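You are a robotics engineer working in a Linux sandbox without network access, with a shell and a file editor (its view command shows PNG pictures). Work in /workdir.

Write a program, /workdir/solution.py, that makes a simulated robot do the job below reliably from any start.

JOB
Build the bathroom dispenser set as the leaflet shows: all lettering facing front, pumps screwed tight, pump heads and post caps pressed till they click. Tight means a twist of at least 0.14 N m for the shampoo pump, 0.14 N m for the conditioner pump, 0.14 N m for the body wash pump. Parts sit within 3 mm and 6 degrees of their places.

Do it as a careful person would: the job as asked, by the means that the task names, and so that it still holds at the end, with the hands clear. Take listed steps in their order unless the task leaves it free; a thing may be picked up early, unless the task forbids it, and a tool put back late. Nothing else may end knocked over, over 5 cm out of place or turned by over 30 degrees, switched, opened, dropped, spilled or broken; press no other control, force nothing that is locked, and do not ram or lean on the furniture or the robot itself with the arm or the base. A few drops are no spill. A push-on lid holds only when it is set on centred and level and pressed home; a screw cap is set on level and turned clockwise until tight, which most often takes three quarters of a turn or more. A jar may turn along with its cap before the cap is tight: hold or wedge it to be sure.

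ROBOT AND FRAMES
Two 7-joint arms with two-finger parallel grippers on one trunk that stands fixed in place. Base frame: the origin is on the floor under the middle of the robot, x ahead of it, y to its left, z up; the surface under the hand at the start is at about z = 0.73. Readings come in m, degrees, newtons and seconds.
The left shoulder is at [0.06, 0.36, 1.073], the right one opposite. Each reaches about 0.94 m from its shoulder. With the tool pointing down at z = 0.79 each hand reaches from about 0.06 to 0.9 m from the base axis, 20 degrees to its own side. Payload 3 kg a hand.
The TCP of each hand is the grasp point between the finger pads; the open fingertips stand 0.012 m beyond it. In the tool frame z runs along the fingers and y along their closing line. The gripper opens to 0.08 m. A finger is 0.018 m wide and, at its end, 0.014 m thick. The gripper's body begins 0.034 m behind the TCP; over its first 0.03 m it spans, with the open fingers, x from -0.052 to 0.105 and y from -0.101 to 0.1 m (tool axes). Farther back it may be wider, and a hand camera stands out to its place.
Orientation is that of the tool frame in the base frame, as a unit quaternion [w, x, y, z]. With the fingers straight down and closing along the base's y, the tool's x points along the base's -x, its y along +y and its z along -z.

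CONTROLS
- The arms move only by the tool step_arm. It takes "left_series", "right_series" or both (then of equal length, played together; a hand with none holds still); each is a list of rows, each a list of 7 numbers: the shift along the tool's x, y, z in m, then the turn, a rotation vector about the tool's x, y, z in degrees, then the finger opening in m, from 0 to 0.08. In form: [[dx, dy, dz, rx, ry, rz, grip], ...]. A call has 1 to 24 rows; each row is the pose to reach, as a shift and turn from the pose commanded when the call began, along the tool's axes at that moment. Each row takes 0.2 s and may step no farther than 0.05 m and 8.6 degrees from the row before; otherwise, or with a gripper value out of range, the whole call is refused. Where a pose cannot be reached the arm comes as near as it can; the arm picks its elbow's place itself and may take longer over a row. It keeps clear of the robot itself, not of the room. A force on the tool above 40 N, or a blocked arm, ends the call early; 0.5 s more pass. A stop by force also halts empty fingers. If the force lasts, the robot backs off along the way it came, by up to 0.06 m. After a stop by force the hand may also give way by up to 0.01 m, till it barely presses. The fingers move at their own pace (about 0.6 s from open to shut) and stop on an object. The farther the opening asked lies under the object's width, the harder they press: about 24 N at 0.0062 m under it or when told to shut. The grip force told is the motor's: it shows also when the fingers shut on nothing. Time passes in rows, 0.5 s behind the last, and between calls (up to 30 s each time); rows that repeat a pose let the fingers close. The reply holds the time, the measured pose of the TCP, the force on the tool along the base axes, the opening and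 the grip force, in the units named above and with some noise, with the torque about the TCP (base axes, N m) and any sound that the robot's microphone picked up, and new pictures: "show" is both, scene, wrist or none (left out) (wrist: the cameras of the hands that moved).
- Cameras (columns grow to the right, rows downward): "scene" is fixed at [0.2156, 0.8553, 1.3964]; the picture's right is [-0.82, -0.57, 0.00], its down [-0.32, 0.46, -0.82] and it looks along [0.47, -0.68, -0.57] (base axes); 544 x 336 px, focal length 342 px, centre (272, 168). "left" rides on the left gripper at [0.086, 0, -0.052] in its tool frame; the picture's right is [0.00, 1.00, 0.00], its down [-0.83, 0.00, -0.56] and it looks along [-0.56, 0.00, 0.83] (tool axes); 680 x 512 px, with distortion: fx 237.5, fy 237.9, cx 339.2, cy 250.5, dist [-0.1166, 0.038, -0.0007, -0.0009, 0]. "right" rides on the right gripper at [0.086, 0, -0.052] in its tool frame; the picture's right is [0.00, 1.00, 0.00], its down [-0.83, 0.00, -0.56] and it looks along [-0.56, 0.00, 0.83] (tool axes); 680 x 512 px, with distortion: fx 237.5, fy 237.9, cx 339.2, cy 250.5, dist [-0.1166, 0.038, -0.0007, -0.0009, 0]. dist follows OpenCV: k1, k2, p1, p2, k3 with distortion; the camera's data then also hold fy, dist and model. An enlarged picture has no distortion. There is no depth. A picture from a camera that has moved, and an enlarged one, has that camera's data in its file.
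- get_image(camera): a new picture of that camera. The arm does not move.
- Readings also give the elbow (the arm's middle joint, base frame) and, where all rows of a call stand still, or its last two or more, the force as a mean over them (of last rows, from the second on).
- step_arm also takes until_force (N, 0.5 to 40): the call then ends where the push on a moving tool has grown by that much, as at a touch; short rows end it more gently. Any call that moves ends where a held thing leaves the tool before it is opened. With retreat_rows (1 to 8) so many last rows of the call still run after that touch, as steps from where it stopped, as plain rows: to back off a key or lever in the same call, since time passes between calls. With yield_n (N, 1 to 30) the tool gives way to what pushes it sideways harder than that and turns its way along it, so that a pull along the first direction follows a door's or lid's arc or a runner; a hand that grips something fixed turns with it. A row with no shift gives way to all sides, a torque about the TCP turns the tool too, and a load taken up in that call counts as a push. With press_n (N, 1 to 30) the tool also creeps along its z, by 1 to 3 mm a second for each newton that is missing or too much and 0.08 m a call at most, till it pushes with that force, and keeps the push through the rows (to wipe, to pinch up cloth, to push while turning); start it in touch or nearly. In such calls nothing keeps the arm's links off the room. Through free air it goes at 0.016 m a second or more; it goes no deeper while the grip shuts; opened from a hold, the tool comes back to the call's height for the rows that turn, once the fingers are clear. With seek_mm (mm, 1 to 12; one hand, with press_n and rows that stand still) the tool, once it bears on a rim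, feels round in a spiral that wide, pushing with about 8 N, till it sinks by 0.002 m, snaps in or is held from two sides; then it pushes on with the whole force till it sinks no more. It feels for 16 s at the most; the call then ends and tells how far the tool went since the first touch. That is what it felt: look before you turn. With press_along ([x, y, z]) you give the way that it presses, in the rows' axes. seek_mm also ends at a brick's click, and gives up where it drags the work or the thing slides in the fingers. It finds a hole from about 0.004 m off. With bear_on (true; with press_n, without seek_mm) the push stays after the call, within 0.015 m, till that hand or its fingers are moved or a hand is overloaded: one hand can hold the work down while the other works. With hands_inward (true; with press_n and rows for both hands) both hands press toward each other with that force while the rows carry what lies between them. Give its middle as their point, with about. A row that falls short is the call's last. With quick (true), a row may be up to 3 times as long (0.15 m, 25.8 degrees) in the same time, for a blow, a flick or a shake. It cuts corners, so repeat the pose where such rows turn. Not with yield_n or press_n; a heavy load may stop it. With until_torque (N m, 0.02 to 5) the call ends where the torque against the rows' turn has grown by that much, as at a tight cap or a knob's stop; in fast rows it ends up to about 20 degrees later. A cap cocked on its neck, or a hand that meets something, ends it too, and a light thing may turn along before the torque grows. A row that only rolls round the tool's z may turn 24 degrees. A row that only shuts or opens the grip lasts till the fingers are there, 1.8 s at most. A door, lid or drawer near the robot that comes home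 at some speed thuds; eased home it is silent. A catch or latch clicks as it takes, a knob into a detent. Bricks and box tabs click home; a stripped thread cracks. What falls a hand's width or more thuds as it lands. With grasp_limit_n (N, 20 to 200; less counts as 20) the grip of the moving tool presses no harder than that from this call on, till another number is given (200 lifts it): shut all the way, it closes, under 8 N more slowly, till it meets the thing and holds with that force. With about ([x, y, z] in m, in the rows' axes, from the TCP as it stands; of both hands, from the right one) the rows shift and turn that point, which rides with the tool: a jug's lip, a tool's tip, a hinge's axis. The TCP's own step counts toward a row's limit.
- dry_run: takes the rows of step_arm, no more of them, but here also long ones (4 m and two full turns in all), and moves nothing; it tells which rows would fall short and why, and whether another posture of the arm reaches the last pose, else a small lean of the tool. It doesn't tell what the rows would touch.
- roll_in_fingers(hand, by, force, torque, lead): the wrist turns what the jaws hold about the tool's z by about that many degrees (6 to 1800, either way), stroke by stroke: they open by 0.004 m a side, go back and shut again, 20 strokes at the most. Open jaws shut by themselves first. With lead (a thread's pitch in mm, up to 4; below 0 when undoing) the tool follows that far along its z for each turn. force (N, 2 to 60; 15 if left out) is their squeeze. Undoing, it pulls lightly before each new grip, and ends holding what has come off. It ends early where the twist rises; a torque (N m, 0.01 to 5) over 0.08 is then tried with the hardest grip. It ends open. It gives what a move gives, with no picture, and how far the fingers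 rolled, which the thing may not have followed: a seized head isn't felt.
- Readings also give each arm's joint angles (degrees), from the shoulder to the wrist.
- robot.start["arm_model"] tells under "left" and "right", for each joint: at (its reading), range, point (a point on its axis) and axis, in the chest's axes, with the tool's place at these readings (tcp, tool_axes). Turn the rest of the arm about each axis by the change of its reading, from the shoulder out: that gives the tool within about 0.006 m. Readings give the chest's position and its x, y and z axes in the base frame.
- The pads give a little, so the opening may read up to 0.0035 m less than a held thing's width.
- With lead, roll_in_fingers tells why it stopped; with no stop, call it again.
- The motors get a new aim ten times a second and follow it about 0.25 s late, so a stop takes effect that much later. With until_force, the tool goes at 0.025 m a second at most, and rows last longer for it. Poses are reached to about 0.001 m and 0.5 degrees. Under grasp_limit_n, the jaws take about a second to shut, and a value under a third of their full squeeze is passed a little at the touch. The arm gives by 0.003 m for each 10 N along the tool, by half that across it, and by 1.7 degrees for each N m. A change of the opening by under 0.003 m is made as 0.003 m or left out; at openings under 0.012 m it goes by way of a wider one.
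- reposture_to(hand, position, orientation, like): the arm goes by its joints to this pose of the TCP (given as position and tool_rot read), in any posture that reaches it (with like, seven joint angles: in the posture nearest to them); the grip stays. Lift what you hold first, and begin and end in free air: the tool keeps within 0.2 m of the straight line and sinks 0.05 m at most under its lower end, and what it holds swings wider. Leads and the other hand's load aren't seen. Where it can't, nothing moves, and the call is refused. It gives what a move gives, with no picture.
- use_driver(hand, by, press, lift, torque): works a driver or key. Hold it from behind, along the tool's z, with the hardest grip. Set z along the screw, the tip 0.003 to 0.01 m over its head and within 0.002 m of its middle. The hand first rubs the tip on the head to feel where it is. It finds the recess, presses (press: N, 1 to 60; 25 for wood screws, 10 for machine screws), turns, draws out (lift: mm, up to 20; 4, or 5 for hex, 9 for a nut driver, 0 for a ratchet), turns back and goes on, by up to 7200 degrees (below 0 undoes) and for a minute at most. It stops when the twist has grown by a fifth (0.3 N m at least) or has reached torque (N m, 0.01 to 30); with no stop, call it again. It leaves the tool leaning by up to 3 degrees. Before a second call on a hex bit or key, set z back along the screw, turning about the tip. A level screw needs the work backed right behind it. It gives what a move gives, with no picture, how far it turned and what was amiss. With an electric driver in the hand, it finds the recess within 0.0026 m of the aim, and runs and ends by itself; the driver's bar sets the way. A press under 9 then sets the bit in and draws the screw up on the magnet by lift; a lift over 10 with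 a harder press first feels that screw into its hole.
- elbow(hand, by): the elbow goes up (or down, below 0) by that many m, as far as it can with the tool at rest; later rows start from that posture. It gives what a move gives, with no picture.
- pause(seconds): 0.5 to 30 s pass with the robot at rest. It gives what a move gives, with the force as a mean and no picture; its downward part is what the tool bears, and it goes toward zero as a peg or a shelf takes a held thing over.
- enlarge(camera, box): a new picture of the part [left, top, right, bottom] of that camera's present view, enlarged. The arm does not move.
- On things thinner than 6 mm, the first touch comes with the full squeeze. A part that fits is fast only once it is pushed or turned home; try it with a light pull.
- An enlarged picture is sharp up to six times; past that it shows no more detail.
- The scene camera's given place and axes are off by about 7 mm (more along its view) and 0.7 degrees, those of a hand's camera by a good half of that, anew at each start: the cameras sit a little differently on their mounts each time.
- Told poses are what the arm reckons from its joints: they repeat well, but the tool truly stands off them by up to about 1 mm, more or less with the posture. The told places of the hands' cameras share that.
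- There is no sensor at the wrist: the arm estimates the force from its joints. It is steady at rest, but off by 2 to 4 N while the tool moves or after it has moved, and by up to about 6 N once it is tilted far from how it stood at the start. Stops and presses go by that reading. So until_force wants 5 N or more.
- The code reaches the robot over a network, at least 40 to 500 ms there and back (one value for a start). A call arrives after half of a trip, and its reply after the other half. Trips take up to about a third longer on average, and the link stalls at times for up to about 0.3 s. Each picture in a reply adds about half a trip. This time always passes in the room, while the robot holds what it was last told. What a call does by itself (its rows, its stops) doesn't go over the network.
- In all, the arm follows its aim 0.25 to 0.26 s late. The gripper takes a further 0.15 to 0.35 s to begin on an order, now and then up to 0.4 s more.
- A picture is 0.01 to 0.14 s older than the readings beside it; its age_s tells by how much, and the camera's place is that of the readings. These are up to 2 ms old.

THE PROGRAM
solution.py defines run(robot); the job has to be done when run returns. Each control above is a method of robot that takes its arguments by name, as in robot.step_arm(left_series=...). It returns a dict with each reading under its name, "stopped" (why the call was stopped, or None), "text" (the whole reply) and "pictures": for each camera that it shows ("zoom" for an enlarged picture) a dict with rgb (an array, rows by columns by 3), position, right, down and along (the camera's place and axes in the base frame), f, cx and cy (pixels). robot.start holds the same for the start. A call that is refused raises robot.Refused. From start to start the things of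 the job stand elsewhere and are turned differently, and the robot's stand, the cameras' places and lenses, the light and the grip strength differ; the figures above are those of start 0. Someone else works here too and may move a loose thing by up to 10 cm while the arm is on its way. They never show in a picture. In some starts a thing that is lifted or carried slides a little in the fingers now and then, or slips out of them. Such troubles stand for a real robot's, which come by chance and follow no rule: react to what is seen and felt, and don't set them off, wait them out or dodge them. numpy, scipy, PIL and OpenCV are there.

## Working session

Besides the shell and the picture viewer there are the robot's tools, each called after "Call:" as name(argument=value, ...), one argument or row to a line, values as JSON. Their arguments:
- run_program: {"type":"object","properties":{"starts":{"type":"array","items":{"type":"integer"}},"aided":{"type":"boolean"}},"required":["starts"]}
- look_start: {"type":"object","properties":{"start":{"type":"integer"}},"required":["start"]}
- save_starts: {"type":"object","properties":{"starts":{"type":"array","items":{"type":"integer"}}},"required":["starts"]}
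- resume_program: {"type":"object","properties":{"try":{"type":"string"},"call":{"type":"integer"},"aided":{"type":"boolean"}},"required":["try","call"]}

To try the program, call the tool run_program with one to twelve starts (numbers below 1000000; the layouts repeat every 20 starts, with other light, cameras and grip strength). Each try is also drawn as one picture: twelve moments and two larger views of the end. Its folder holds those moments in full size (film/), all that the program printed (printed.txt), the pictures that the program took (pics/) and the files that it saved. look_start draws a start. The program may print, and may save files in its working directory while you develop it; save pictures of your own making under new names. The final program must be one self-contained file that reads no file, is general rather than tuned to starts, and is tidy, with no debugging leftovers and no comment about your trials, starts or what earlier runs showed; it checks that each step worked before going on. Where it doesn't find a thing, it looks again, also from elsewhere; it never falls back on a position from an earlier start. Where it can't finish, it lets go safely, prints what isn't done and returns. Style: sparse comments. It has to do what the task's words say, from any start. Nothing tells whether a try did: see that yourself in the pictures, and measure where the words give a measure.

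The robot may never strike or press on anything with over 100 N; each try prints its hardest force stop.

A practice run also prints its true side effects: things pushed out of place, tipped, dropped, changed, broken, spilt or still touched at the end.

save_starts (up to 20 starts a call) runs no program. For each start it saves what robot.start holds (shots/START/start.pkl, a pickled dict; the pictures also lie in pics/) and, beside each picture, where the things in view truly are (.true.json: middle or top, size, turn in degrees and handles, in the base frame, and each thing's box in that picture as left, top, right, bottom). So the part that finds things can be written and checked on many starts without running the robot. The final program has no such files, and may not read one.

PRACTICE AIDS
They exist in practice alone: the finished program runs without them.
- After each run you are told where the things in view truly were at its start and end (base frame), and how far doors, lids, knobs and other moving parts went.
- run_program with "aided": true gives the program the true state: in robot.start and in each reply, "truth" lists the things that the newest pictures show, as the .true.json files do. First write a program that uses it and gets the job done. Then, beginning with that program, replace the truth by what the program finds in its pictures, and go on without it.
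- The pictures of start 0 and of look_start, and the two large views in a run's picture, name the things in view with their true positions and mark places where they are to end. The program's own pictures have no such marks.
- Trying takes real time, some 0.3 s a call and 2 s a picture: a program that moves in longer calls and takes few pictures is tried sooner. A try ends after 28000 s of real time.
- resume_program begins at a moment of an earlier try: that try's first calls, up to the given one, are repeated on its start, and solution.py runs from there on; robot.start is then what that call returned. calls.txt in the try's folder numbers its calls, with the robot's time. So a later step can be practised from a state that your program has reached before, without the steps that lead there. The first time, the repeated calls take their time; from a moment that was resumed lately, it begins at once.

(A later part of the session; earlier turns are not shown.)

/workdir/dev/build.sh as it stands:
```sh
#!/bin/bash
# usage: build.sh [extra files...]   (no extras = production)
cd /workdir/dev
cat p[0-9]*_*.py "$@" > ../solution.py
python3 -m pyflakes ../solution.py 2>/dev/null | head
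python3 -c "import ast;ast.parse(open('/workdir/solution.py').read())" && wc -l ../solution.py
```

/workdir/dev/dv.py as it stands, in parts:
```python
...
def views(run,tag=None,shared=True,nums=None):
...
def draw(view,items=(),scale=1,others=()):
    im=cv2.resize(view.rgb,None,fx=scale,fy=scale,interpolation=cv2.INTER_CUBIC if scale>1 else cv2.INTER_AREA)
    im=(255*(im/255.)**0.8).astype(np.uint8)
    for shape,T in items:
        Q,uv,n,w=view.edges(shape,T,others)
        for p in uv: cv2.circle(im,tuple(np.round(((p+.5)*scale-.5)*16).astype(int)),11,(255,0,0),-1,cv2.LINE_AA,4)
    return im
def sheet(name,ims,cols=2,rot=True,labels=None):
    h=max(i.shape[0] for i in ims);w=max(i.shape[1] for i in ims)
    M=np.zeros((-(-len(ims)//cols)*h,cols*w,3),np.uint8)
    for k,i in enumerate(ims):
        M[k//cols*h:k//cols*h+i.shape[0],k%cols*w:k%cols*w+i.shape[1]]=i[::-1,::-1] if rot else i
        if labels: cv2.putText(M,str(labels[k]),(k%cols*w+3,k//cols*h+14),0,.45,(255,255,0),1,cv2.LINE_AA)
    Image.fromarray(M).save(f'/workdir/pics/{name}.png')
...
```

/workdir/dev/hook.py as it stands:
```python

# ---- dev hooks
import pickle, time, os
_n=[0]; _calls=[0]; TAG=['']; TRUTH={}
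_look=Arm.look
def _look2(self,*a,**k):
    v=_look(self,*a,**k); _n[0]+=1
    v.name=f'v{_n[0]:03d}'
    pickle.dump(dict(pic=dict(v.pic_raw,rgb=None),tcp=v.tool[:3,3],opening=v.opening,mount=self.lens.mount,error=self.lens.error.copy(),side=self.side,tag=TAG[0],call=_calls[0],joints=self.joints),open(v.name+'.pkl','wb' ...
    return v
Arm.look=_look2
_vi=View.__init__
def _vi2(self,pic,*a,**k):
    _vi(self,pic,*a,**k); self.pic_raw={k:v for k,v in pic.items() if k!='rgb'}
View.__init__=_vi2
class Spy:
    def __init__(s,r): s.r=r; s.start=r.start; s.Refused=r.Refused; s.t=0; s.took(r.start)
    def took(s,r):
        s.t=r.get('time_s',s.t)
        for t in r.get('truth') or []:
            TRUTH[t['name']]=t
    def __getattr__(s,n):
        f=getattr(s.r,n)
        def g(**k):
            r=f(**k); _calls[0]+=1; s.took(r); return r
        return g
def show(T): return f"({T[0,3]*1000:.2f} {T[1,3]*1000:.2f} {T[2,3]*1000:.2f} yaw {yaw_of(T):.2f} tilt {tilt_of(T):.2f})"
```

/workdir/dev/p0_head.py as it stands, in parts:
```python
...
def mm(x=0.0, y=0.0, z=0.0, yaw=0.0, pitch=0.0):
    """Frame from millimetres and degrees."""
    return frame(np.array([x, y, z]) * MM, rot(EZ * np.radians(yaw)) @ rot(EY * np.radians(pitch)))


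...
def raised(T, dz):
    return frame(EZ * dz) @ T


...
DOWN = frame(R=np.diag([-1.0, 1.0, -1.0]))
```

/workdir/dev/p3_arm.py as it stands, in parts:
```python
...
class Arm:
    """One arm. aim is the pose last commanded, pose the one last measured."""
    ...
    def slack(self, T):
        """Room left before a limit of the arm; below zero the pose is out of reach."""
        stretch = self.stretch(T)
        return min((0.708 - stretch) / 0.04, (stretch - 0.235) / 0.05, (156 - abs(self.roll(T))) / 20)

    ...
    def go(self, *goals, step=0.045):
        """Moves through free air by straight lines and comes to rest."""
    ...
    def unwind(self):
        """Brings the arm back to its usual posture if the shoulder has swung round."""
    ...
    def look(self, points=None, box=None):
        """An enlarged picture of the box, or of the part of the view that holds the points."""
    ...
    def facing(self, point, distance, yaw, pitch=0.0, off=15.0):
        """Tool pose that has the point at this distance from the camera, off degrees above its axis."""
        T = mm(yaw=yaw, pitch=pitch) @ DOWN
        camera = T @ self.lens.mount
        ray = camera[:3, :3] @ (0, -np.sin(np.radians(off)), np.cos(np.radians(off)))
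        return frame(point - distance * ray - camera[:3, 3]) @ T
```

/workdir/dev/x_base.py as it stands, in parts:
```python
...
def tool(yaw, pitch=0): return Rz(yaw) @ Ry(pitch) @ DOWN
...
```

Call:
run_program(
  starts=[16,10],
  aided=true,
)

```text
start 16: the program ran to its end; ended at 71 s after 40 calls; force stops 0; side effects: none; picture: runs/010_start16/film.png
truly, at the start (base frame, m): dispenser stand middle [0.522, -0.154, 0.794], turned -17.0 degrees; shampoo bottle middle [0.615, 0.36, 0.791], turned 66.0 degrees; shampoo name plate middle [0.402, 0.215, 0.748], turned -73.0 degrees; conditioner bottle middle [0.599, 0.249, 0.791], turned 19.0 degrees; conditioner name plate middle [0.425, 0.136, 0.748], turned -73.0 degrees; body wash bottle middle [0.396, -0.023, 0.791], turned 105.0 degrees; body wash name plate middle [0.378, 0.293, 0.748], turned -73.0 degrees; lock bar middle [0.542, 0.081, 0.746], turned -83.0 degrees; shampoo pump middle [0.561, -0.318, 0.806], turned -79.0 degrees; shampoo pump head middle [0.396, -0.48, 0.74], turned -97.0 degrees; conditioner pump middle [0.571, -0.375, 0.806], turned -79.0 degrees; conditioner pump head middle [0.363, -0.304, 0.74], turned -114.0 degrees; body wash pump middle [0.582, -0.432, 0.806], turned -79.0 degrees; body wash pump head middle [0.396, -0.421, 0.74], turned -64.0 degrees; post cap middle [0.483, -0.366, 0.739], turned -105.0 degrees; post cap middle [0.416, -0.338, 0.739], turned -87.0 degrees
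truly, at the end (base frame, m): dispenser stand middle [0.522, -0.154, 0.794], turned -17.0 degrees; shampoo bottle middle [0.615, 0.36, 0.791], turned 66.0 degrees; shampoo name plate middle [0.402, 0.215, 0.748], turned -73.0 degrees; conditioner bottle middle [0.599, 0.249, 0.791], turned 19.0 degrees; conditioner name plate middle [0.425, 0.136, 0.748], turned -73.0 degrees; body wash bottle middle [0.396, -0.023, 0.791], turned 105.0 degrees; body wash name plate middle [0.378, 0.293, 0.748], turned -73.0 degrees; lock bar middle [0.542, 0.081, 0.746], turned -83.0 degrees; shampoo pump middle [0.561, -0.318, 0.806], turned -79.0 degrees; shampoo pump head middle [0.396, -0.48, 0.74], turned -97.0 degrees; conditioner pump middle [0.571, -0.375, 0.806], turned -79.0 degrees; conditioner pump head middle [0.363, -0.304, 0.74], turned -114.0 degrees; body wash pump middle [0.582, -0.432, 0.806], turned -79.0 degrees; body wash pump head middle [0.396, -0.421, 0.74], turned -64.0 degrees; post cap middle [0.483, -0.366, 0.739], turned -105.0 degrees; post cap middle [0.416, -0.338, 0.739], turned -87.0 degrees
right -90 (523.04 -156.07 963.13 yaw -65.97 tilt 180.00) 3.88366889017411
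right 0 (519.93 -155.04 963.13 yaw -155.97 tilt 180.00) 3.83653851002282
right 70 (520.32 -152.41 963.13 yaw 134.03 tilt 180.00) 2.037892147219721
left -90 (524.75 -151.39 963.41 yaw 41.96 tilt 180.00) 2.4272597052952287
left 0 (519.39 -151.25 963.41 yaw 131.96 tilt 180.00) 2.518559149571081
left 70 (518.52 -155.51 963.41 yaw -158.04 tilt 180.00) 2.0350779236337955
72.25247430801392

start 10: the program ran to its end; ended at 69 s after 40 calls; force stops 0; side effects: none; picture: runs/010_start10/film.png
truly, at the start (base frame, m): dispenser stand middle [0.694, -0.049, 0.794], turned 49.0 degrees; shampoo bottle middle [0.728, 0.135, 0.791], turned 118.0 degrees; shampoo name plate middle [0.499, 0.288, 0.748], turned -94.0 degrees; conditioner bottle middle [0.809, 0.246, 0.791], turned 71.0 degrees; conditioner name plate middle [0.493, 0.206, 0.748], turned -94.0 degrees; body wash bottle middle [0.854, 0.354, 0.791], turned -53.0 degrees; body wash name plate middle [0.504, 0.37, 0.748], turned -94.0 degrees; lock bar middle [0.596, 0.279, 0.746], turned -98.0 degrees; shampoo pump middle [0.731, -0.302, 0.806], turned -98.0 degrees; shampoo pump head middle [0.593, -0.422, 0.74], turned -55.0 degrees; conditioner pump middle [0.723, -0.359, 0.806], turned -98.0 degrees; conditioner pump head middle [0.491, -0.234, 0.74], turned -88.0 degrees; body wash pump middle [0.715, -0.416, 0.806], turned -98.0 degrees; body wash pump head middle [0.512, -0.365, 0.74], turned -93.0 degrees; post cap middle [0.57, -0.28, 0.739], turned 82.0 degrees; post cap middle [0.627, -0.241, 0.739], turned -136.0 degrees
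truly, at the end (base frame, m): dispenser stand middle [0.694, -0.049, 0.794], turned 49.0 degrees; shampoo bottle middle [0.728, 0.135, 0.791], turned 118.0 degrees; shampoo name plate middle [0.499, 0.288, 0.748], turned -94.0 degrees; conditioner bottle middle [0.809, 0.246, 0.791], turned 71.0 degrees; conditioner name plate middle [0.493, 0.206, 0.748], turned -94.0 degrees; body wash bottle middle [0.854, 0.354, 0.791], turned -53.0 degrees; body wash name plate middle [0.504, 0.37, 0.748], turned -94.0 degrees; lock bar middle [0.596, 0.279, 0.746], turned -98.0 degrees; shampoo pump middle [0.731, -0.302, 0.806], turned -98.0 degrees; shampoo pump head middle [0.593, -0.422, 0.74], turned -55.0 degrees; conditioner pump middle [0.723, -0.359, 0.806], turned -98.0 degrees; conditioner pump head middle [0.491, -0.234, 0.74], turned -88.0 degrees; body wash pump middle [0.715, -0.416, 0.806], turned -98.0 degrees; body wash pump head middle [0.512, -0.365, 0.74], turned -93.0 degrees; post cap middle [0.57, -0.28, 0.739], turned 82.0 degrees; post cap middle [0.627, -0.241, 0.739], turned -136.0 degrees
right -90 (695.40 -50.86 963.18 yaw -63.86 tilt 180.00) 2.0434926790330072
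right 0 (692.14 -50.40 963.18 yaw -153.86 tilt 180.00) 2.1110502050515954
right 70 (692.04 -47.73 963.18 yaw 136.14 tilt 180.00) 2.041862713251386
left -90 (696.52 -46.79 963.54 yaw 57.18 tilt 180.00) 0.8386446009330695
left 0 (691.79 -46.48 963.54 yaw 147.18 tilt 180.00) 0.9412278148549974
left 70 (690.88 -50.21 963.54 yaw -142.82 tilt 180.00) 0.9100453846161871
70.7990574836731
```

```bash
cd /workdir/dev; cat > t10.py <<'EOF'
from dv import *
for s in (16,10):
    V=views(f'/workdir/runs/010_start{s}',('survey','far'))
    sv=sorted([v for v in V if v.tag=='survey'],key=lambda v:-v.tool[1,3]); fr=sorted([v for v in V if v.tag=='far'],key=lambda v:-v.tool[1,3])
    print(sv[0].f,sv[0].centre,sv[0].d['pic']['along'])
    sheet(f's{s}',[draw(v,scale=0.7) for v in sv+fr],3)
EOF
python3 t10.py
```

```text
335.9 [337.4 388.3] [ 5.621e-01 -6.000e-04 -8.271e-01]
335.9 [337.4 388.3] [ 0.5624  0.0015 -0.8269]
```

View /workdir/pics/s16.png

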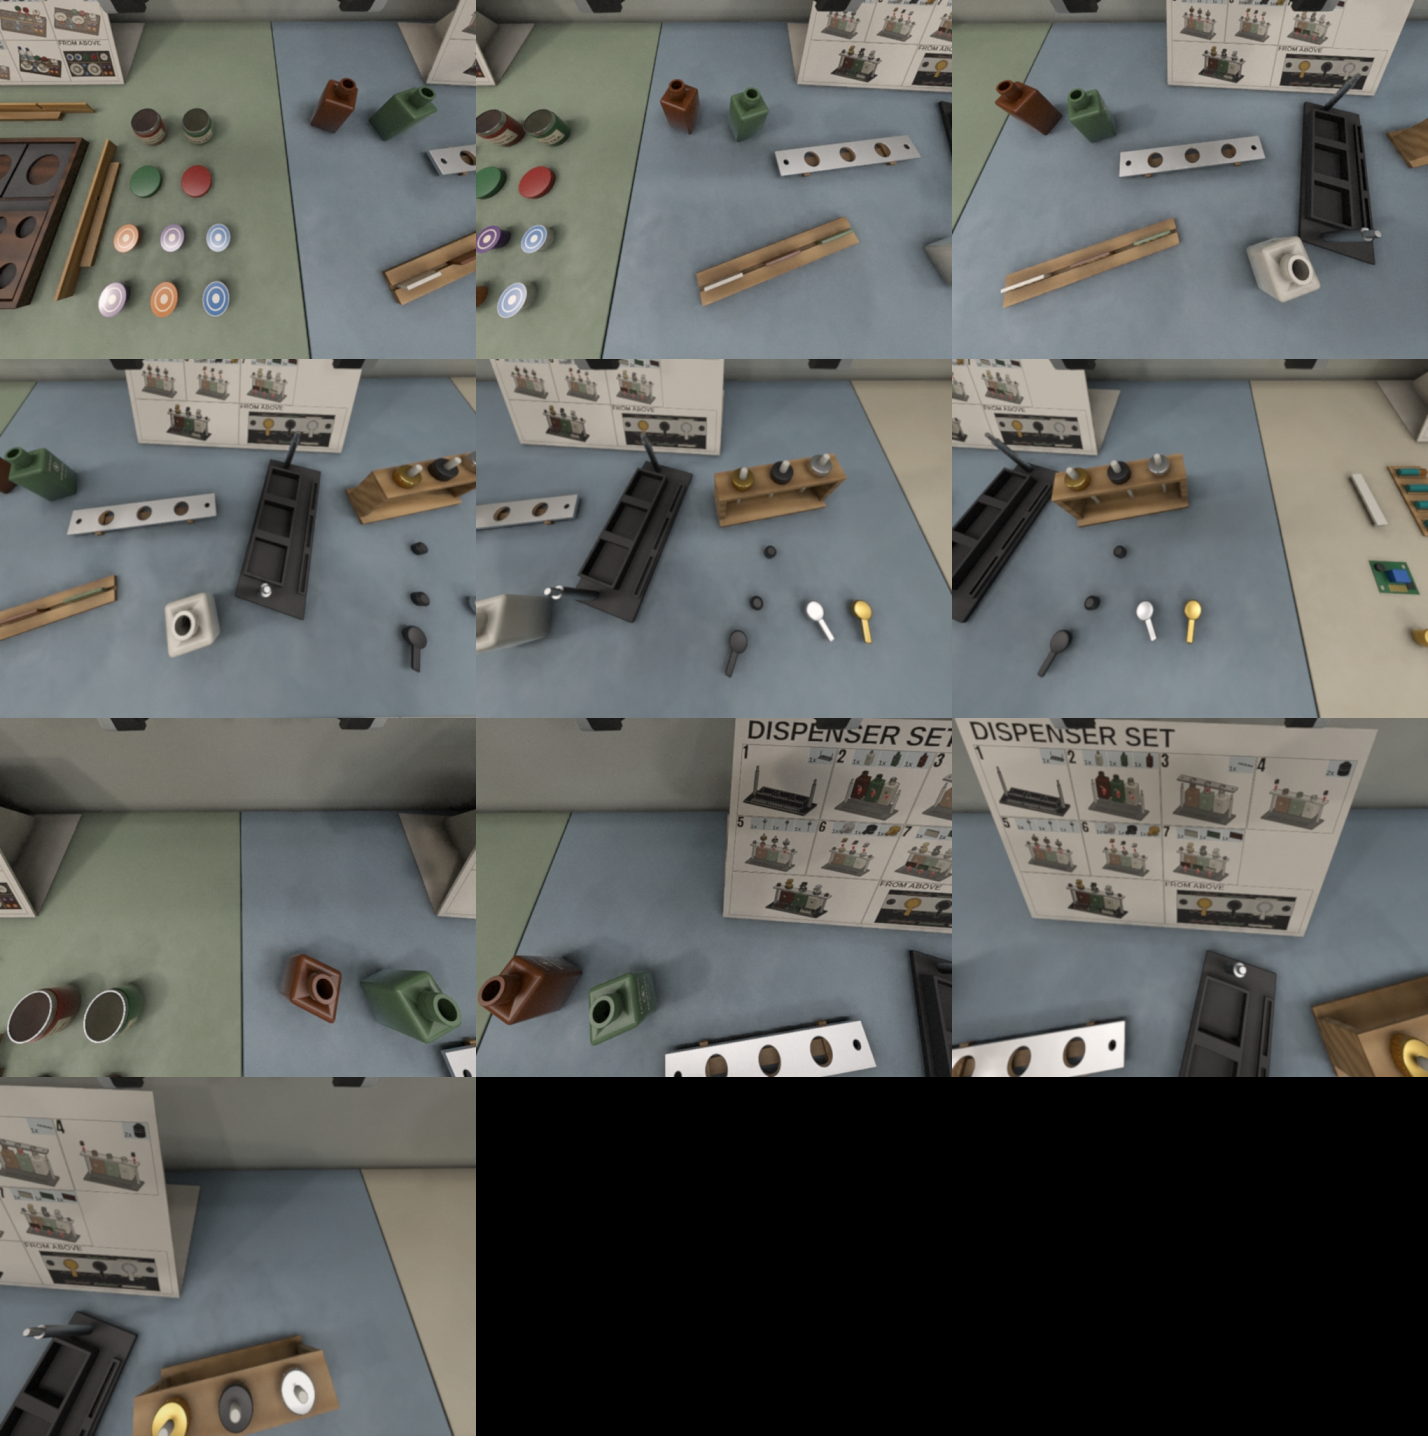

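View /workdir/pics/s10.png

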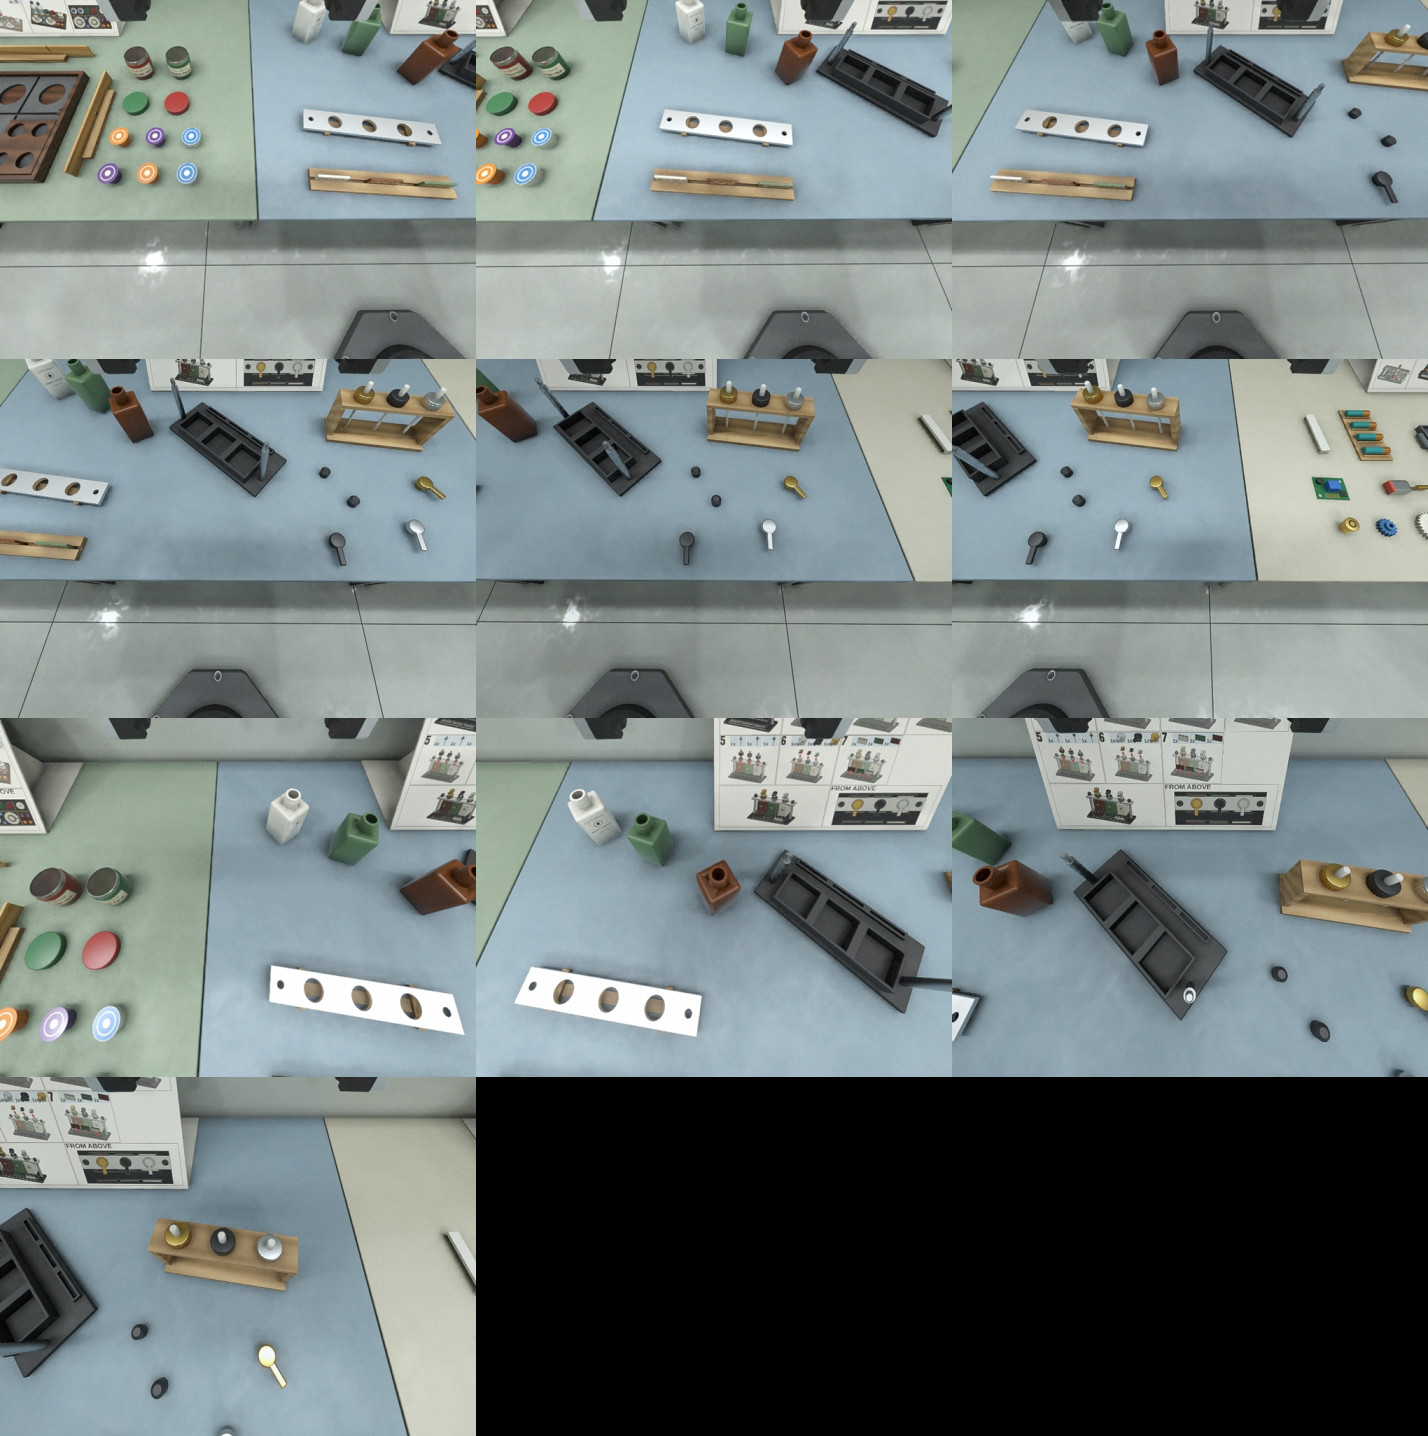

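```bash
cd /workdir/dev; cat > x7.py <<'EOF'
def run(robot):
    robot=Spy(robot); t0=time.time()
    L,R=Arm(robot,'left'),Arm(robot,'right')
    for arm,other,spots in ((R,L,((500,-400),(720,-400),(720,-130),(500,-130))),(L,R,((500,430),(720,430),(720,150),(500,150)))):
        other.go(mm(480,other.sign*450,1090)@DOWN)
        for x,y in spots:
            TAG[0]='survey'
            arm.go(mm(x,y,1090)@DOWN); arm.unwind()
            arm.look(box=[120,0,560,330])
        TAG[0]='fingers'; arm.look(box=[170,290,510,440])
        def around(name,tag,z,dist,size,dys):
            st=np.array(TRUTH[name]['centre']); st[2]=z
            b=np.degrees(np.arctan2(st[1]-arm.shoulder[1],st[0]-arm.shoulder[0]))
            for dy in dys:
                T=arm.facing(st,dist,b+dy*arm.sign,0,15)
                if arm.slack(T)<0: continue
                try:
                    arm.go(T); arm.unwind()
                except Trouble as e: print(e); continue
                TAG[0]=tag; arm.look(st+np.array([[x,y,z] for x in(-size,size) for y in (-size,size) for z in (-.03,.03)]))
            arm.go(raised(arm.aim,1.09-arm.aim[2,3]))
        around('dispenser stand','stand',.76,.27,.11,(-90,0,70))
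        if int(TRUTH['dispenser stand']['centre'][0]*1000) in (661,662) :
            if arm is R: around('conditioner pump','prack',.79,.23,.09,(-80,0,70))
            else:
                around('shampoo name plate','nrack',.74,.24,.11,(-80,0,70))
                around('lock bar','bar',.74,.24,.11,(-80,0,70))
EOF
./build.sh hook.py x7.py
```

```text
602 ../solution.py
```

Call:
run_program(
  starts=[0,1,3,6,8,9,14,15,18],
  aided=true,
)

```text
start 0: the program ran to its end; ended at 116 s after 60 calls; force stops 0; side effects: none; picture: runs/011_start0/film.png
truly, at the start (base frame, m): dispenser stand middle [0.662, 0.017, 0.794], turned -174.0 degrees; shampoo bottle middle [0.559, 0.572, 0.791], turned 22.0 degrees; shampoo name plate middle [0.592, 0.309, 0.748], turned -83.0 degrees; conditioner bottle middle [0.753, 0.161, 0.791], turned 62.0 degrees; conditioner name plate middle [0.602, 0.228, 0.748], turned -83.0 degrees; body wash bottle middle [0.813, 0.582, 0.791], turned -77.0 degrees; body wash name plate middle [0.582, 0.391, 0.748], turned -83.0 degrees; lock bar middle [0.723, 0.38, 0.746], turned -77.0 degrees; shampoo pump middle [0.782, -0.137, 0.806], turned -73.0 degrees; shampoo pump head middle [0.652, -0.248, 0.74], turned -107.0 degrees; conditioner pump middle [0.798, -0.193, 0.806], turned -73.0 degrees; conditioner pump head middle [0.622, -0.089, 0.74], turned -111.0 degrees; body wash pump middle [0.815, -0.249, 0.806], turned -73.0 degrees; body wash pump head middle [0.547, -0.153, 0.74], turned -24.0 degrees; post cap middle [0.712, -0.186, 0.739], turned -58.0 degrees; post cap middle [0.716, -0.076, 0.739], turned -90.0 degrees
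truly, at the end (base frame, m): dispenser stand middle [0.662, 0.017, 0.794], turned -174.0 degrees; shampoo bottle middle [0.559, 0.572, 0.791], turned 22.0 degrees; shampoo name plate middle [0.592, 0.309, 0.748], turned -83.0 degrees; conditioner bottle middle [0.753, 0.161, 0.791], turned 62.0 degrees; conditioner name plate middle [0.602, 0.228, 0.748], turned -83.0 degrees; body wash bottle middle [0.813, 0.582, 0.791], turned -77.0 degrees; body wash name plate middle [0.582, 0.391, 0.748], turned -83.0 degrees; lock bar middle [0.723, 0.38, 0.746], turned -77.0 degrees; shampoo pump middle [0.782, -0.137, 0.806], turned -73.0 degrees; shampoo pump head middle [0.652, -0.248, 0.74], turned -107.0 degrees; conditioner pump middle [0.798, -0.193, 0.806], turned -73.0 degrees; conditioner pump head middle [0.622, -0.089, 0.74], turned -111.0 degrees; body wash pump middle [0.815, -0.249, 0.806], turned -73.0 degrees; body wash pump head middle [0.547, -0.153, 0.74], turned -24.0 degrees; post cap middle [0.712, -0.186, 0.739], turned -58.0 degrees; post cap middle [0.716, -0.076, 0.739], turned -90.0 degrees

start 1: the program ran to its end; ended at 65 s after 36 calls; force stops 0; side effects: none; picture: runs/011_start1/film.png
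truly, at the start (base frame, m): dispenser stand middle [0.51, -0.096, 0.794], turned 6.0 degrees; shampoo bottle middle [0.659, 0.052, 0.791], turned -39.0 degrees; shampoo name plate middle [0.427, 0.21, 0.748], turned -86.0 degrees; conditioner bottle middle [0.537, 0.399, 0.791], turned 46.0 degrees; conditioner name plate middle [0.432, 0.129, 0.748], turned -86.0 degrees; body wash bottle middle [0.781, 0.188, 0.791], turned 95.0 degrees; body wash name plate middle [0.421, 0.292, 0.748], turned -86.0 degrees; lock bar middle [0.537, 0.171, 0.746], turned -67.0 degrees; shampoo pump middle [0.655, -0.234, 0.806], turned -109.0 degrees; shampoo pump head middle [0.543, -0.295, 0.74], turned -2.0 degrees; conditioner pump middle [0.636, -0.289, 0.806], turned -109.0 degrees; conditioner pump head middle [0.451, -0.202, 0.74], turned -88.0 degrees; body wash pump middle [0.617, -0.343, 0.806], turned -109.0 degrees; body wash pump head middle [0.408, -0.305, 0.74], turned 13.0 degrees; post cap middle [0.51, -0.228, 0.739], turned -58.0 degrees; post cap middle [0.543, -0.366, 0.739], turned -122.0 degrees
truly, at the end (base frame, m): dispenser stand middle [0.51, -0.096, 0.794], turned 6.0 degrees; shampoo bottle middle [0.659, 0.052, 0.791], turned -39.0 degrees; shampoo name plate middle [0.427, 0.21, 0.748], turned -86.0 degrees; conditioner bottle middle [0.537, 0.399, 0.791], turned 46.0 degrees; conditioner name plate middle [0.432, 0.129, 0.748], turned -86.0 degrees; body wash bottle middle [0.781, 0.188, 0.791], turned 95.0 degrees; body wash name plate middle [0.421, 0.292, 0.748], turned -86.0 degrees; lock bar middle [0.537, 0.171, 0.746], turned -67.0 degrees; shampoo pump middle [0.655, -0.234, 0.806], turned -109.0 degrees; shampoo pump head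 middle [0.543, -0.295, 0.74], turned -2.0 degrees; conditioner pump middle [0.636, -0.289, 0.806], turned -109.0 degrees; conditioner pump head middle [0.451, -0.202, 0.74], turned -88.0 degrees; body wash pump middle [0.617, -0.343, 0.806], turned -109.0 degrees; body wash pump head middle [0.408, -0.305, 0.74], turned 13.0 degrees; post cap middle [0.51, -0.228, 0.739], turned -58.0 degrees; post cap middle [0.543, -0.366, 0.739], turned -122.0 degrees

start 3: the program ran to its end; ended at 48 s after 29 calls; force stops 0; side effects: none; picture: runs/011_start3/film.png
truly, at the start (base frame, m): dispenser stand middle [0.675, -0.168, 0.794], turned -176.0 degrees; shampoo bottle middle [0.701, 0.277, 0.791], turned -95.0 degrees; shampoo name plate middle [0.505, 0.208, 0.748], turned -80.0 degrees; conditioner bottle middle [0.63, -0.004, 0.791], turned 37.0 degrees; conditioner name plate middle [0.519, 0.127, 0.748], turned -80.0 degrees; body wash bottle middle [0.638, 0.375, 0.791], turned 130.0 degrees; body wash name plate middle [0.491, 0.289, 0.748], turned -80.0 degrees; lock bar middle [0.6, 0.165, 0.746], turned -91.0 degrees; shampoo pump middle [0.758, -0.325, 0.806], turned -125.0 degrees; shampoo pump head middle [0.567, -0.478, 0.74], turned -71.0 degrees; conditioner pump middle [0.725, -0.373, 0.806], turned -125.0 degrees; conditioner pump head middle [0.545, -0.284, 0.74], turned -70.0 degrees; body wash pump middle [0.691, -0.42, 0.806], turned -125.0 degrees; body wash pump head middle [0.512, -0.382, 0.74], turned -86.0 degrees; post cap middle [0.605, -0.276, 0.739], turned -88.0 degrees; post cap middle [0.588, -0.422, 0.739], turned 90.0 degrees
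truly, at the end (base frame, m): dispenser stand middle [0.675, -0.168, 0.794], turned -176.0 degrees; shampoo bottle middle [0.701, 0.277, 0.791], turned -95.0 degrees; shampoo name plate middle [0.505, 0.208, 0.748], turned -80.0 degrees; conditioner bottle middle [0.63, -0.004, 0.791], turned 37.0 degrees; conditioner name plate middle [0.519, 0.127, 0.748], turned -80.0 degrees; body wash bottle middle [0.638, 0.375, 0.791], turned 130.0 degrees; body wash name plate middle [0.491, 0.289, 0.748], turned -80.0 degrees; lock bar middle [0.6, 0.165, 0.746], turned -91.0 degrees; shampoo pump middle [0.758, -0.325, 0.806], turned -125.0 degrees; shampoo pump head middle [0.567, -0.478, 0.74], turned -71.0 degrees; conditioner pump middle [0.725, -0.373, 0.806], turned -125.0 degrees; conditioner pump head middle [0.545, -0.284, 0.74], turned -70.0 degrees; body wash pump middle [0.691, -0.42, 0.806], turned -125.0 degrees; body wash pump head middle [0.512, -0.382, 0.74], turned -86.0 degrees; post cap middle [0.605, -0.276, 0.739], turned -88.0 degrees; post cap middle [0.588, -0.422, 0.739], turned 90.0 degrees

start 6: the program ran to its end; ended at 73 s after 36 calls; force stops 0; side effects: none; picture: runs/011_start6/film.png
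truly, at the start (base frame, m): dispenser stand middle [0.589, 0.021, 0.794], turned 6.0 degrees; shampoo bottle middle [0.79, 0.411, 0.791], turned 122.0 degrees; shampoo name plate middle [0.45, 0.376, 0.748], turned -97.0 degrees; conditioner bottle middle [0.729, 0.288, 0.791], turned -86.0 degrees; conditioner name plate middle [0.44, 0.294, 0.748], turned -97.0 degrees; body wash bottle middle [0.64, 0.148, 0.791], turned 139.0 degrees; body wash name plate middle [0.46, 0.457, 0.748], turned -97.0 degrees; lock bar middle [0.607, 0.33, 0.746], turned -109.0 degrees; shampoo pump middle [0.628, -0.096, 0.806], turned -88.0 degrees; shampoo pump head middle [0.455, -0.305, 0.74], turned -80.0 degrees; conditioner pump middle [0.63, -0.154, 0.806], turned -88.0 degrees; conditioner pump head middle [0.475, -0.156, 0.74], turned 174.0 degrees; body wash pump middle [0.632, -0.212, 0.806], turned -88.0 degrees; body wash pump head middle [0.49, -0.237, 0.74], turned -96.0 degrees; post cap middle [0.459, -0.102, 0.739], turned 125.0 degrees; post cap middle [0.567, -0.15, 0.739], turned -68.0 degrees
truly, at the end (base frame, m): dispenser stand middle [0.589, 0.021, 0.794], turned 6.0 degrees; shampoo bottle middle [0.79, 0.411, 0.791], turned 122.0 degrees; shampoo name plate middle [0.45, 0.376, 0.748], turned -97.0 degrees; conditioner bottle middle [0.729, 0.288, 0.791], turned -86.0 degrees; conditioner name plate middle [0.44, 0.294, 0.748], turned -97.0 degrees; body wash bottle middle [0.64, 0.148, 0.791], turned 139.0 degrees; body wash name plate middle [0.46, 0.457, 0.748], turned -97.0 degrees; lock bar middle [0.607, 0.33, 0.746], turned -109.0 degrees; shampoo pump middle [0.628, -0.096, 0.806], turned -88.0 degrees; shampoo pump head middle [0.455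, -0.305, 0.74], turned -80.0 degrees; conditioner pump middle [0.63, -0.154, 0.806], turned -88.0 degrees; conditioner pump head middle [0.475, -0.156, 0.74], turned 174.0 degrees; body wash pump middle [0.632, -0.212, 0.806], turned -88.0 degrees; body wash pump head middle [0.49, -0.237, 0.74], turned -96.0 degrees; post cap middle [0.459, -0.102, 0.739], turned 125.0 degrees; post cap middle [0.567, -0.15, 0.739], turned -68.0 degrees

start 8: the program ran to its end; ended at 73 s after 36 calls; force stops 0; side effects: none; picture: runs/011_start8/film.png
truly, at the start (base frame, m): dispenser stand middle [0.683, -0.03, 0.794], turned -171.0 degrees; shampoo bottle middle [0.694, 0.149, 0.791], turned 13.0 degrees; shampoo name plate middle [0.495, 0.21, 0.748], turned -95.0 degrees; conditioner bottle middle [0.806, 0.26, 0.791], turned 114.0 degrees; conditioner name plate middle [0.489, 0.128, 0.748], turned -95.0 degrees; body wash bottle middle [0.776, 0.159, 0.791], turned 43.0 degrees; body wash name plate middle [0.502, 0.291, 0.748], turned -95.0 degrees; lock bar middle [0.579, 0.198, 0.746], turned -89.0 degrees; shampoo pump middle [0.742, -0.215, 0.806], turned -80.0 degrees; shampoo pump head middle [0.661, -0.45, 0.74], turned -68.0 degrees; conditioner pump middle [0.752, -0.272, 0.806], turned -80.0 degrees; conditioner pump head middle [0.645, -0.237, 0.74], turned -95.0 degrees; body wash pump middle [0.763, -0.329, 0.806], turned -80.0 degrees; body wash pump head middle [0.547, -0.246, 0.74], turned -86.0 degrees; post cap middle [0.673, -0.195, 0.739], turned -116.0 degrees; post cap middle [0.635, -0.396, 0.739], turned -79.0 degrees
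truly, at the end (base frame, m): dispenser stand middle [0.683, -0.03, 0.794], turned -171.0 degrees; shampoo bottle middle [0.694, 0.149, 0.791], turned 13.0 degrees; shampoo name plate middle [0.495, 0.21, 0.748], turned -95.0 degrees; conditioner bottle middle [0.806, 0.26, 0.791], turned 114.0 degrees; conditioner name plate middle [0.489, 0.128, 0.748], turned -95.0 degrees; body wash bottle middle [0.776, 0.159, 0.791], turned 43.0 degrees; body wash name plate middle [0.502, 0.291, 0.748], turned -95.0 degrees; lock bar middle [0.579, 0.198, 0.746], turned -89.0 degrees; shampoo pump middle [0.742, -0.215, 0.806], turned -80.0 degrees; shampoo pump head middle [0.661, -0.45, 0.74], turned -68.0 degrees; conditioner pump middle [0.752, -0.272, 0.806], turned -80.0 degrees; conditioner pump head middle [0.645, -0.237, 0.74], turned -95.0 degrees; body wash pump middle [0.763, -0.329, 0.806], turned -80.0 degrees; body wash pump head middle [0.547, -0.246, 0.74], turned -86.0 degrees; post cap middle [0.673, -0.195, 0.739], turned -116.0 degrees; post cap middle [0.635, -0.396, 0.739], turned -79.0 degrees

start 9: the program ran to its end; ended at 65 s after 36 calls; force stops 0; side effects: none; picture: runs/011_start9/film.png
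truly, at the start (base frame, m): dispenser stand middle [0.496, 0.065, 0.794], turned -116.0 degrees; shampoo bottle middle [0.744, 0.249, 0.791], turned 21.0 degrees; shampoo name plate middle [0.405, 0.328, 0.748], turned -85.0 degrees; conditioner bottle middle [0.604, 0.265, 0.791], turned 5.0 degrees; conditioner name plate middle [0.411, 0.246, 0.748], turned -85.0 degrees; body wash bottle middle [0.663, 0.494, 0.791], turned 56.0 degrees; body wash name plate middle [0.398, 0.41, 0.748], turned -85.0 degrees; lock bar middle [0.521, 0.361, 0.746], turned -82.0 degrees; shampoo pump middle [0.571, -0.188, 0.806], turned -86.0 degrees; shampoo pump head middle [0.503, -0.327, 0.74], turned -4.0 degrees; conditioner pump middle [0.575, -0.246, 0.806], turned -86.0 degrees; conditioner pump head middle [0.417, -0.164, 0.74], turned 12.0 degrees; body wash pump middle [0.58, -0.304, 0.806], turned -86.0 degrees; body wash pump head middle [0.425, -0.102, 0.74], turned -81.0 degrees; post cap middle [0.474, -0.168, 0.739], turned 32.0 degrees; post cap middle [0.386, -0.254, 0.739], turned -109.0 degrees
truly, at the end (base frame, m): dispenser stand middle [0.496, 0.065, 0.794], turned -116.0 degrees; shampoo bottle middle [0.744, 0.249, 0.791], turned 21.0 degrees; shampoo name plate middle [0.405, 0.328, 0.748], turned -85.0 degrees; conditioner bottle middle [0.604, 0.265, 0.791], turned 5.0 degrees; conditioner name plate middle [0.411, 0.246, 0.748], turned -85.0 degrees; body wash bottle middle [0.663, 0.494, 0.791], turned 56.0 degrees; body wash name plate middle [0.398, 0.41, 0.748], turned -85.0 degrees; lock bar middle [0.521, 0.361, 0.746], turned -82.0 degrees; shampoo pump middle [0.571, -0.188, 0.806], turned -86.0 degrees; shampoo pump head middle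 [0.503, -0.327, 0.74], turned -4.0 degrees; conditioner pump middle [0.575, -0.246, 0.806], turned -86.0 degrees; conditioner pump head middle [0.417, -0.164, 0.74], turned 12.0 degrees; body wash pump middle [0.58, -0.304, 0.806], turned -86.0 degrees; body wash pump head middle [0.425, -0.102, 0.74], turned -81.0 degrees; post cap middle [0.474, -0.168, 0.739], turned 32.0 degrees; post cap middle [0.386, -0.254, 0.739], turned -109.0 degrees

start 14: the program ran to its end; ended at 65 s after 36 calls; force stops 0; side effects: none; picture: runs/011_start14/film.png
truly, at the start (base frame, m): dispenser stand middle [0.676, 0.006, 0.794], turned 171.0 degrees; shampoo bottle middle [0.817, 0.156, 0.791], turned -176.0 degrees; shampoo name plate middle [0.563, 0.341, 0.748], turned -100.0 degrees; conditioner bottle middle [0.643, 0.507, 0.791], turned -25.0 degrees; conditioner name plate middle [0.548, 0.26, 0.748], turned -100.0 degrees; body wash bottle middle [0.794, 0.453, 0.791], turned 116.0 degrees; body wash name plate middle [0.577, 0.422, 0.748], turned -100.0 degrees; lock bar middle [0.702, 0.262, 0.746], turned -65.0 degrees; shampoo pump middle [0.807, -0.195, 0.806], turned -119.0 degrees; shampoo pump head middle [0.66, -0.346, 0.74], turned -119.0 degrees; conditioner pump middle [0.779, -0.246, 0.806], turned -119.0 degrees; conditioner pump head middle [0.651, -0.138, 0.74], turned -112.0 degrees; body wash pump middle [0.751, -0.297, 0.806], turned -119.0 degrees; body wash pump head middle [0.561, -0.24, 0.74], turned 78.0 degrees; post cap middle [0.575, -0.142, 0.739], turned 96.0 degrees; post cap middle [0.628, -0.27, 0.739], turned -104.0 degrees
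truly, at the end (base frame, m): dispenser stand middle [0.676, 0.006, 0.794], turned 171.0 degrees; shampoo bottle middle [0.817, 0.156, 0.791], turned -176.0 degrees; shampoo name plate middle [0.563, 0.341, 0.748], turned -100.0 degrees; conditioner bottle middle [0.643, 0.507, 0.791], turned -25.0 degrees; conditioner name plate middle [0.548, 0.26, 0.748], turned -100.0 degrees; body wash bottle middle [0.794, 0.453, 0.791], turned 116.0 degrees; body wash name plate middle [0.577, 0.422, 0.748], turned -100.0 degrees; lock bar middle [0.702, 0.262, 0.746], turned -65.0 degrees; shampoo pump middle [0.807, -0.195, 0.806], turned -119.0 degrees; shampoo pump head middle [0.66, -0.346, 0.74], turned -119.0 degrees; conditioner pump middle [0.779, -0.246, 0.806], turned -119.0 degrees; conditioner pump head middle [0.651, -0.138, 0.74], turned -112.0 degrees; body wash pump middle [0.751, -0.297, 0.806], turned -119.0 degrees; body wash pump head middle [0.561, -0.24, 0.74], turned 78.0 degrees; post cap middle [0.575, -0.142, 0.739], turned 96.0 degrees; post cap middle [0.628, -0.27, 0.739], turned -104.0 degrees

start 15: the program ran to its end; ended at 67 s after 36 calls; force stops 0; side effects: none; picture: runs/011_start15/film.png
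truly, at the start (base frame, m): dispenser stand middle [0.603, 0.075, 0.794], turned 97.0 degrees; shampoo bottle middle [0.742, 0.469, 0.791], turned 42.0 degrees; shampoo name plate middle [0.456, 0.357, 0.748], turned -92.0 degrees; conditioner bottle middle [0.462, 0.567, 0.791], turned -109.0 degrees; conditioner name plate middle [0.453, 0.275, 0.748], turned -92.0 degrees; body wash bottle middle [0.485, 0.029, 0.791], turned 108.0 degrees; body wash name plate middle [0.458, 0.439, 0.748], turned -92.0 degrees; lock bar middle [0.584, 0.367, 0.746], turned -63.0 degrees; shampoo pump middle [0.731, -0.151, 0.806], turned -114.0 degrees; shampoo pump head middle [0.507, -0.244, 0.74], turned -109.0 degrees; conditioner pump middle [0.707, -0.204, 0.806], turned -114.0 degrees; conditioner pump head middle [0.448, -0.095, 0.74], turned -80.0 degrees; body wash pump middle [0.683, -0.257, 0.806], turned -114.0 degrees; body wash pump head middle [0.466, -0.181, 0.74], turned -87.0 degrees; post cap middle [0.583, -0.123, 0.739], turned -167.0 degrees; post cap middle [0.537, -0.13, 0.739], turned 0.0 degrees
truly, at the end (base frame, m): dispenser stand middle [0.603, 0.075, 0.794], turned 97.0 degrees; shampoo bottle middle [0.742, 0.469, 0.791], turned 42.0 degrees; shampoo name plate middle [0.456, 0.357, 0.748], turned -92.0 degrees; conditioner bottle middle [0.462, 0.567, 0.791], turned -109.0 degrees; conditioner name plate middle [0.453, 0.275, 0.748], turned -92.0 degrees; body wash bottle middle [0.485, 0.029, 0.791], turned 108.0 degrees; body wash name plate middle [0.458, 0.439, 0.748], turned -92.0 degrees; lock bar middle [0.584, 0.367, 0.746], turned -63.0 degrees; shampoo pump middle [0.731, -0.151, 0.806], turned -114.0 degrees; shampoo pump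 head middle [0.507, -0.244, 0.74], turned -109.0 degrees; conditioner pump middle [0.707, -0.204, 0.806], turned -114.0 degrees; conditioner pump head middle [0.448, -0.095, 0.74], turned -80.0 degrees; body wash pump middle [0.683, -0.257, 0.806], turned -114.0 degrees; body wash pump head middle [0.466, -0.181, 0.74], turned -87.0 degrees; post cap middle [0.583, -0.123, 0.739], turned -167.0 degrees; post cap middle [0.537, -0.13, 0.739], turned 0.0 degrees

start 18: the program ran to its end; ended at 68 s after 36 calls; force stops 0; side effects: none; picture: runs/011_start18/film.png
truly, at the start (base frame, m): dispenser stand middle [0.591, -0.011, 0.794], turned 19.0 degrees; shampoo bottle middle [0.848, 0.393, 0.791], turned 33.0 degrees; shampoo name plate middle [0.451, 0.342, 0.748], turned -86.0 degrees; conditioner bottle middle [0.632, 0.283, 0.791], turned 157.0 degrees; conditioner name plate middle [0.458, 0.26, 0.748], turned -86.0 degrees; body wash bottle middle [0.469, 0.143, 0.791], turned -105.0 degrees; body wash name plate middle [0.445, 0.424, 0.748], turned -86.0 degrees; lock bar middle [0.549, 0.244, 0.746], turned -98.0 degrees; shampoo pump middle [0.697, -0.169, 0.806], turned -97.0 degrees; shampoo pump head middle [0.56, -0.371, 0.74], turned -157.0 degrees; conditioner pump middle [0.69, -0.226, 0.806], turned -97.0 degrees; conditioner pump head middle [0.486, -0.183, 0.74], turned -94.0 degrees; body wash pump middle [0.683, -0.284, 0.806], turned -97.0 degrees; body wash pump head middle [0.492, -0.24, 0.74], turned -94.0 degrees; post cap middle [0.575, -0.221, 0.739], turned -10.0 degrees; post cap middle [0.448, -0.14, 0.739], turned -106.0 degrees
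truly, at the end (base frame, m): dispenser stand middle [0.591, -0.011, 0.794], turned 19.0 degrees; shampoo bottle middle [0.848, 0.393, 0.791], turned 33.0 degrees; shampoo name plate middle [0.451, 0.342, 0.748], turned -86.0 degrees; conditioner bottle middle [0.632, 0.283, 0.791], turned 157.0 degrees; conditioner name plate middle [0.458, 0.26, 0.748], turned -86.0 degrees; body wash bottle middle [0.469, 0.143, 0.791], turned -105.0 degrees; body wash name plate middle [0.445, 0.424, 0.748], turned -86.0 degrees; lock bar middle [0.549, 0.244, 0.746], turned -98.0 degrees; shampoo pump middle [0.697, -0.169, 0.806], turned -97.0 degrees; shampoo pump head middle [0.56, -0.371, 0.74], turned -157.0 degrees; conditioner pump middle [0.69, -0.226, 0.806], turned -97.0 degrees; conditioner pump head middle [0.486, -0.183, 0.74], turned -94.0 degrees; body wash pump middle [0.683, -0.284, 0.806], turned -97.0 degrees; body wash pump head middle [0.492, -0.24, 0.74], turned -94.0 degrees; post cap middle [0.575, -0.221, 0.739], turned -10.0 degrees; post cap middle [0.448, -0.14, 0.739], turned -106.0 degrees
```

```bash
cd /workdir/dev; cat > t11.py <<'EOF'
from dv import *
V=views('/workdir/runs/011_start0',('prack','nrack','bar'))
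print([(v.tag,round(v.f)) for v in V])
sheet('a',[draw(v,scale=0.9) for v in V],3)
EOF
python3 t11.py
```

```text
[('prack', 498), ('prack', 427), ('prack', 361), ('nrack', 406), ('nrack', 400), ('nrack', 348), ('bar', 360), ('bar', 426), ('bar', 354)]
```

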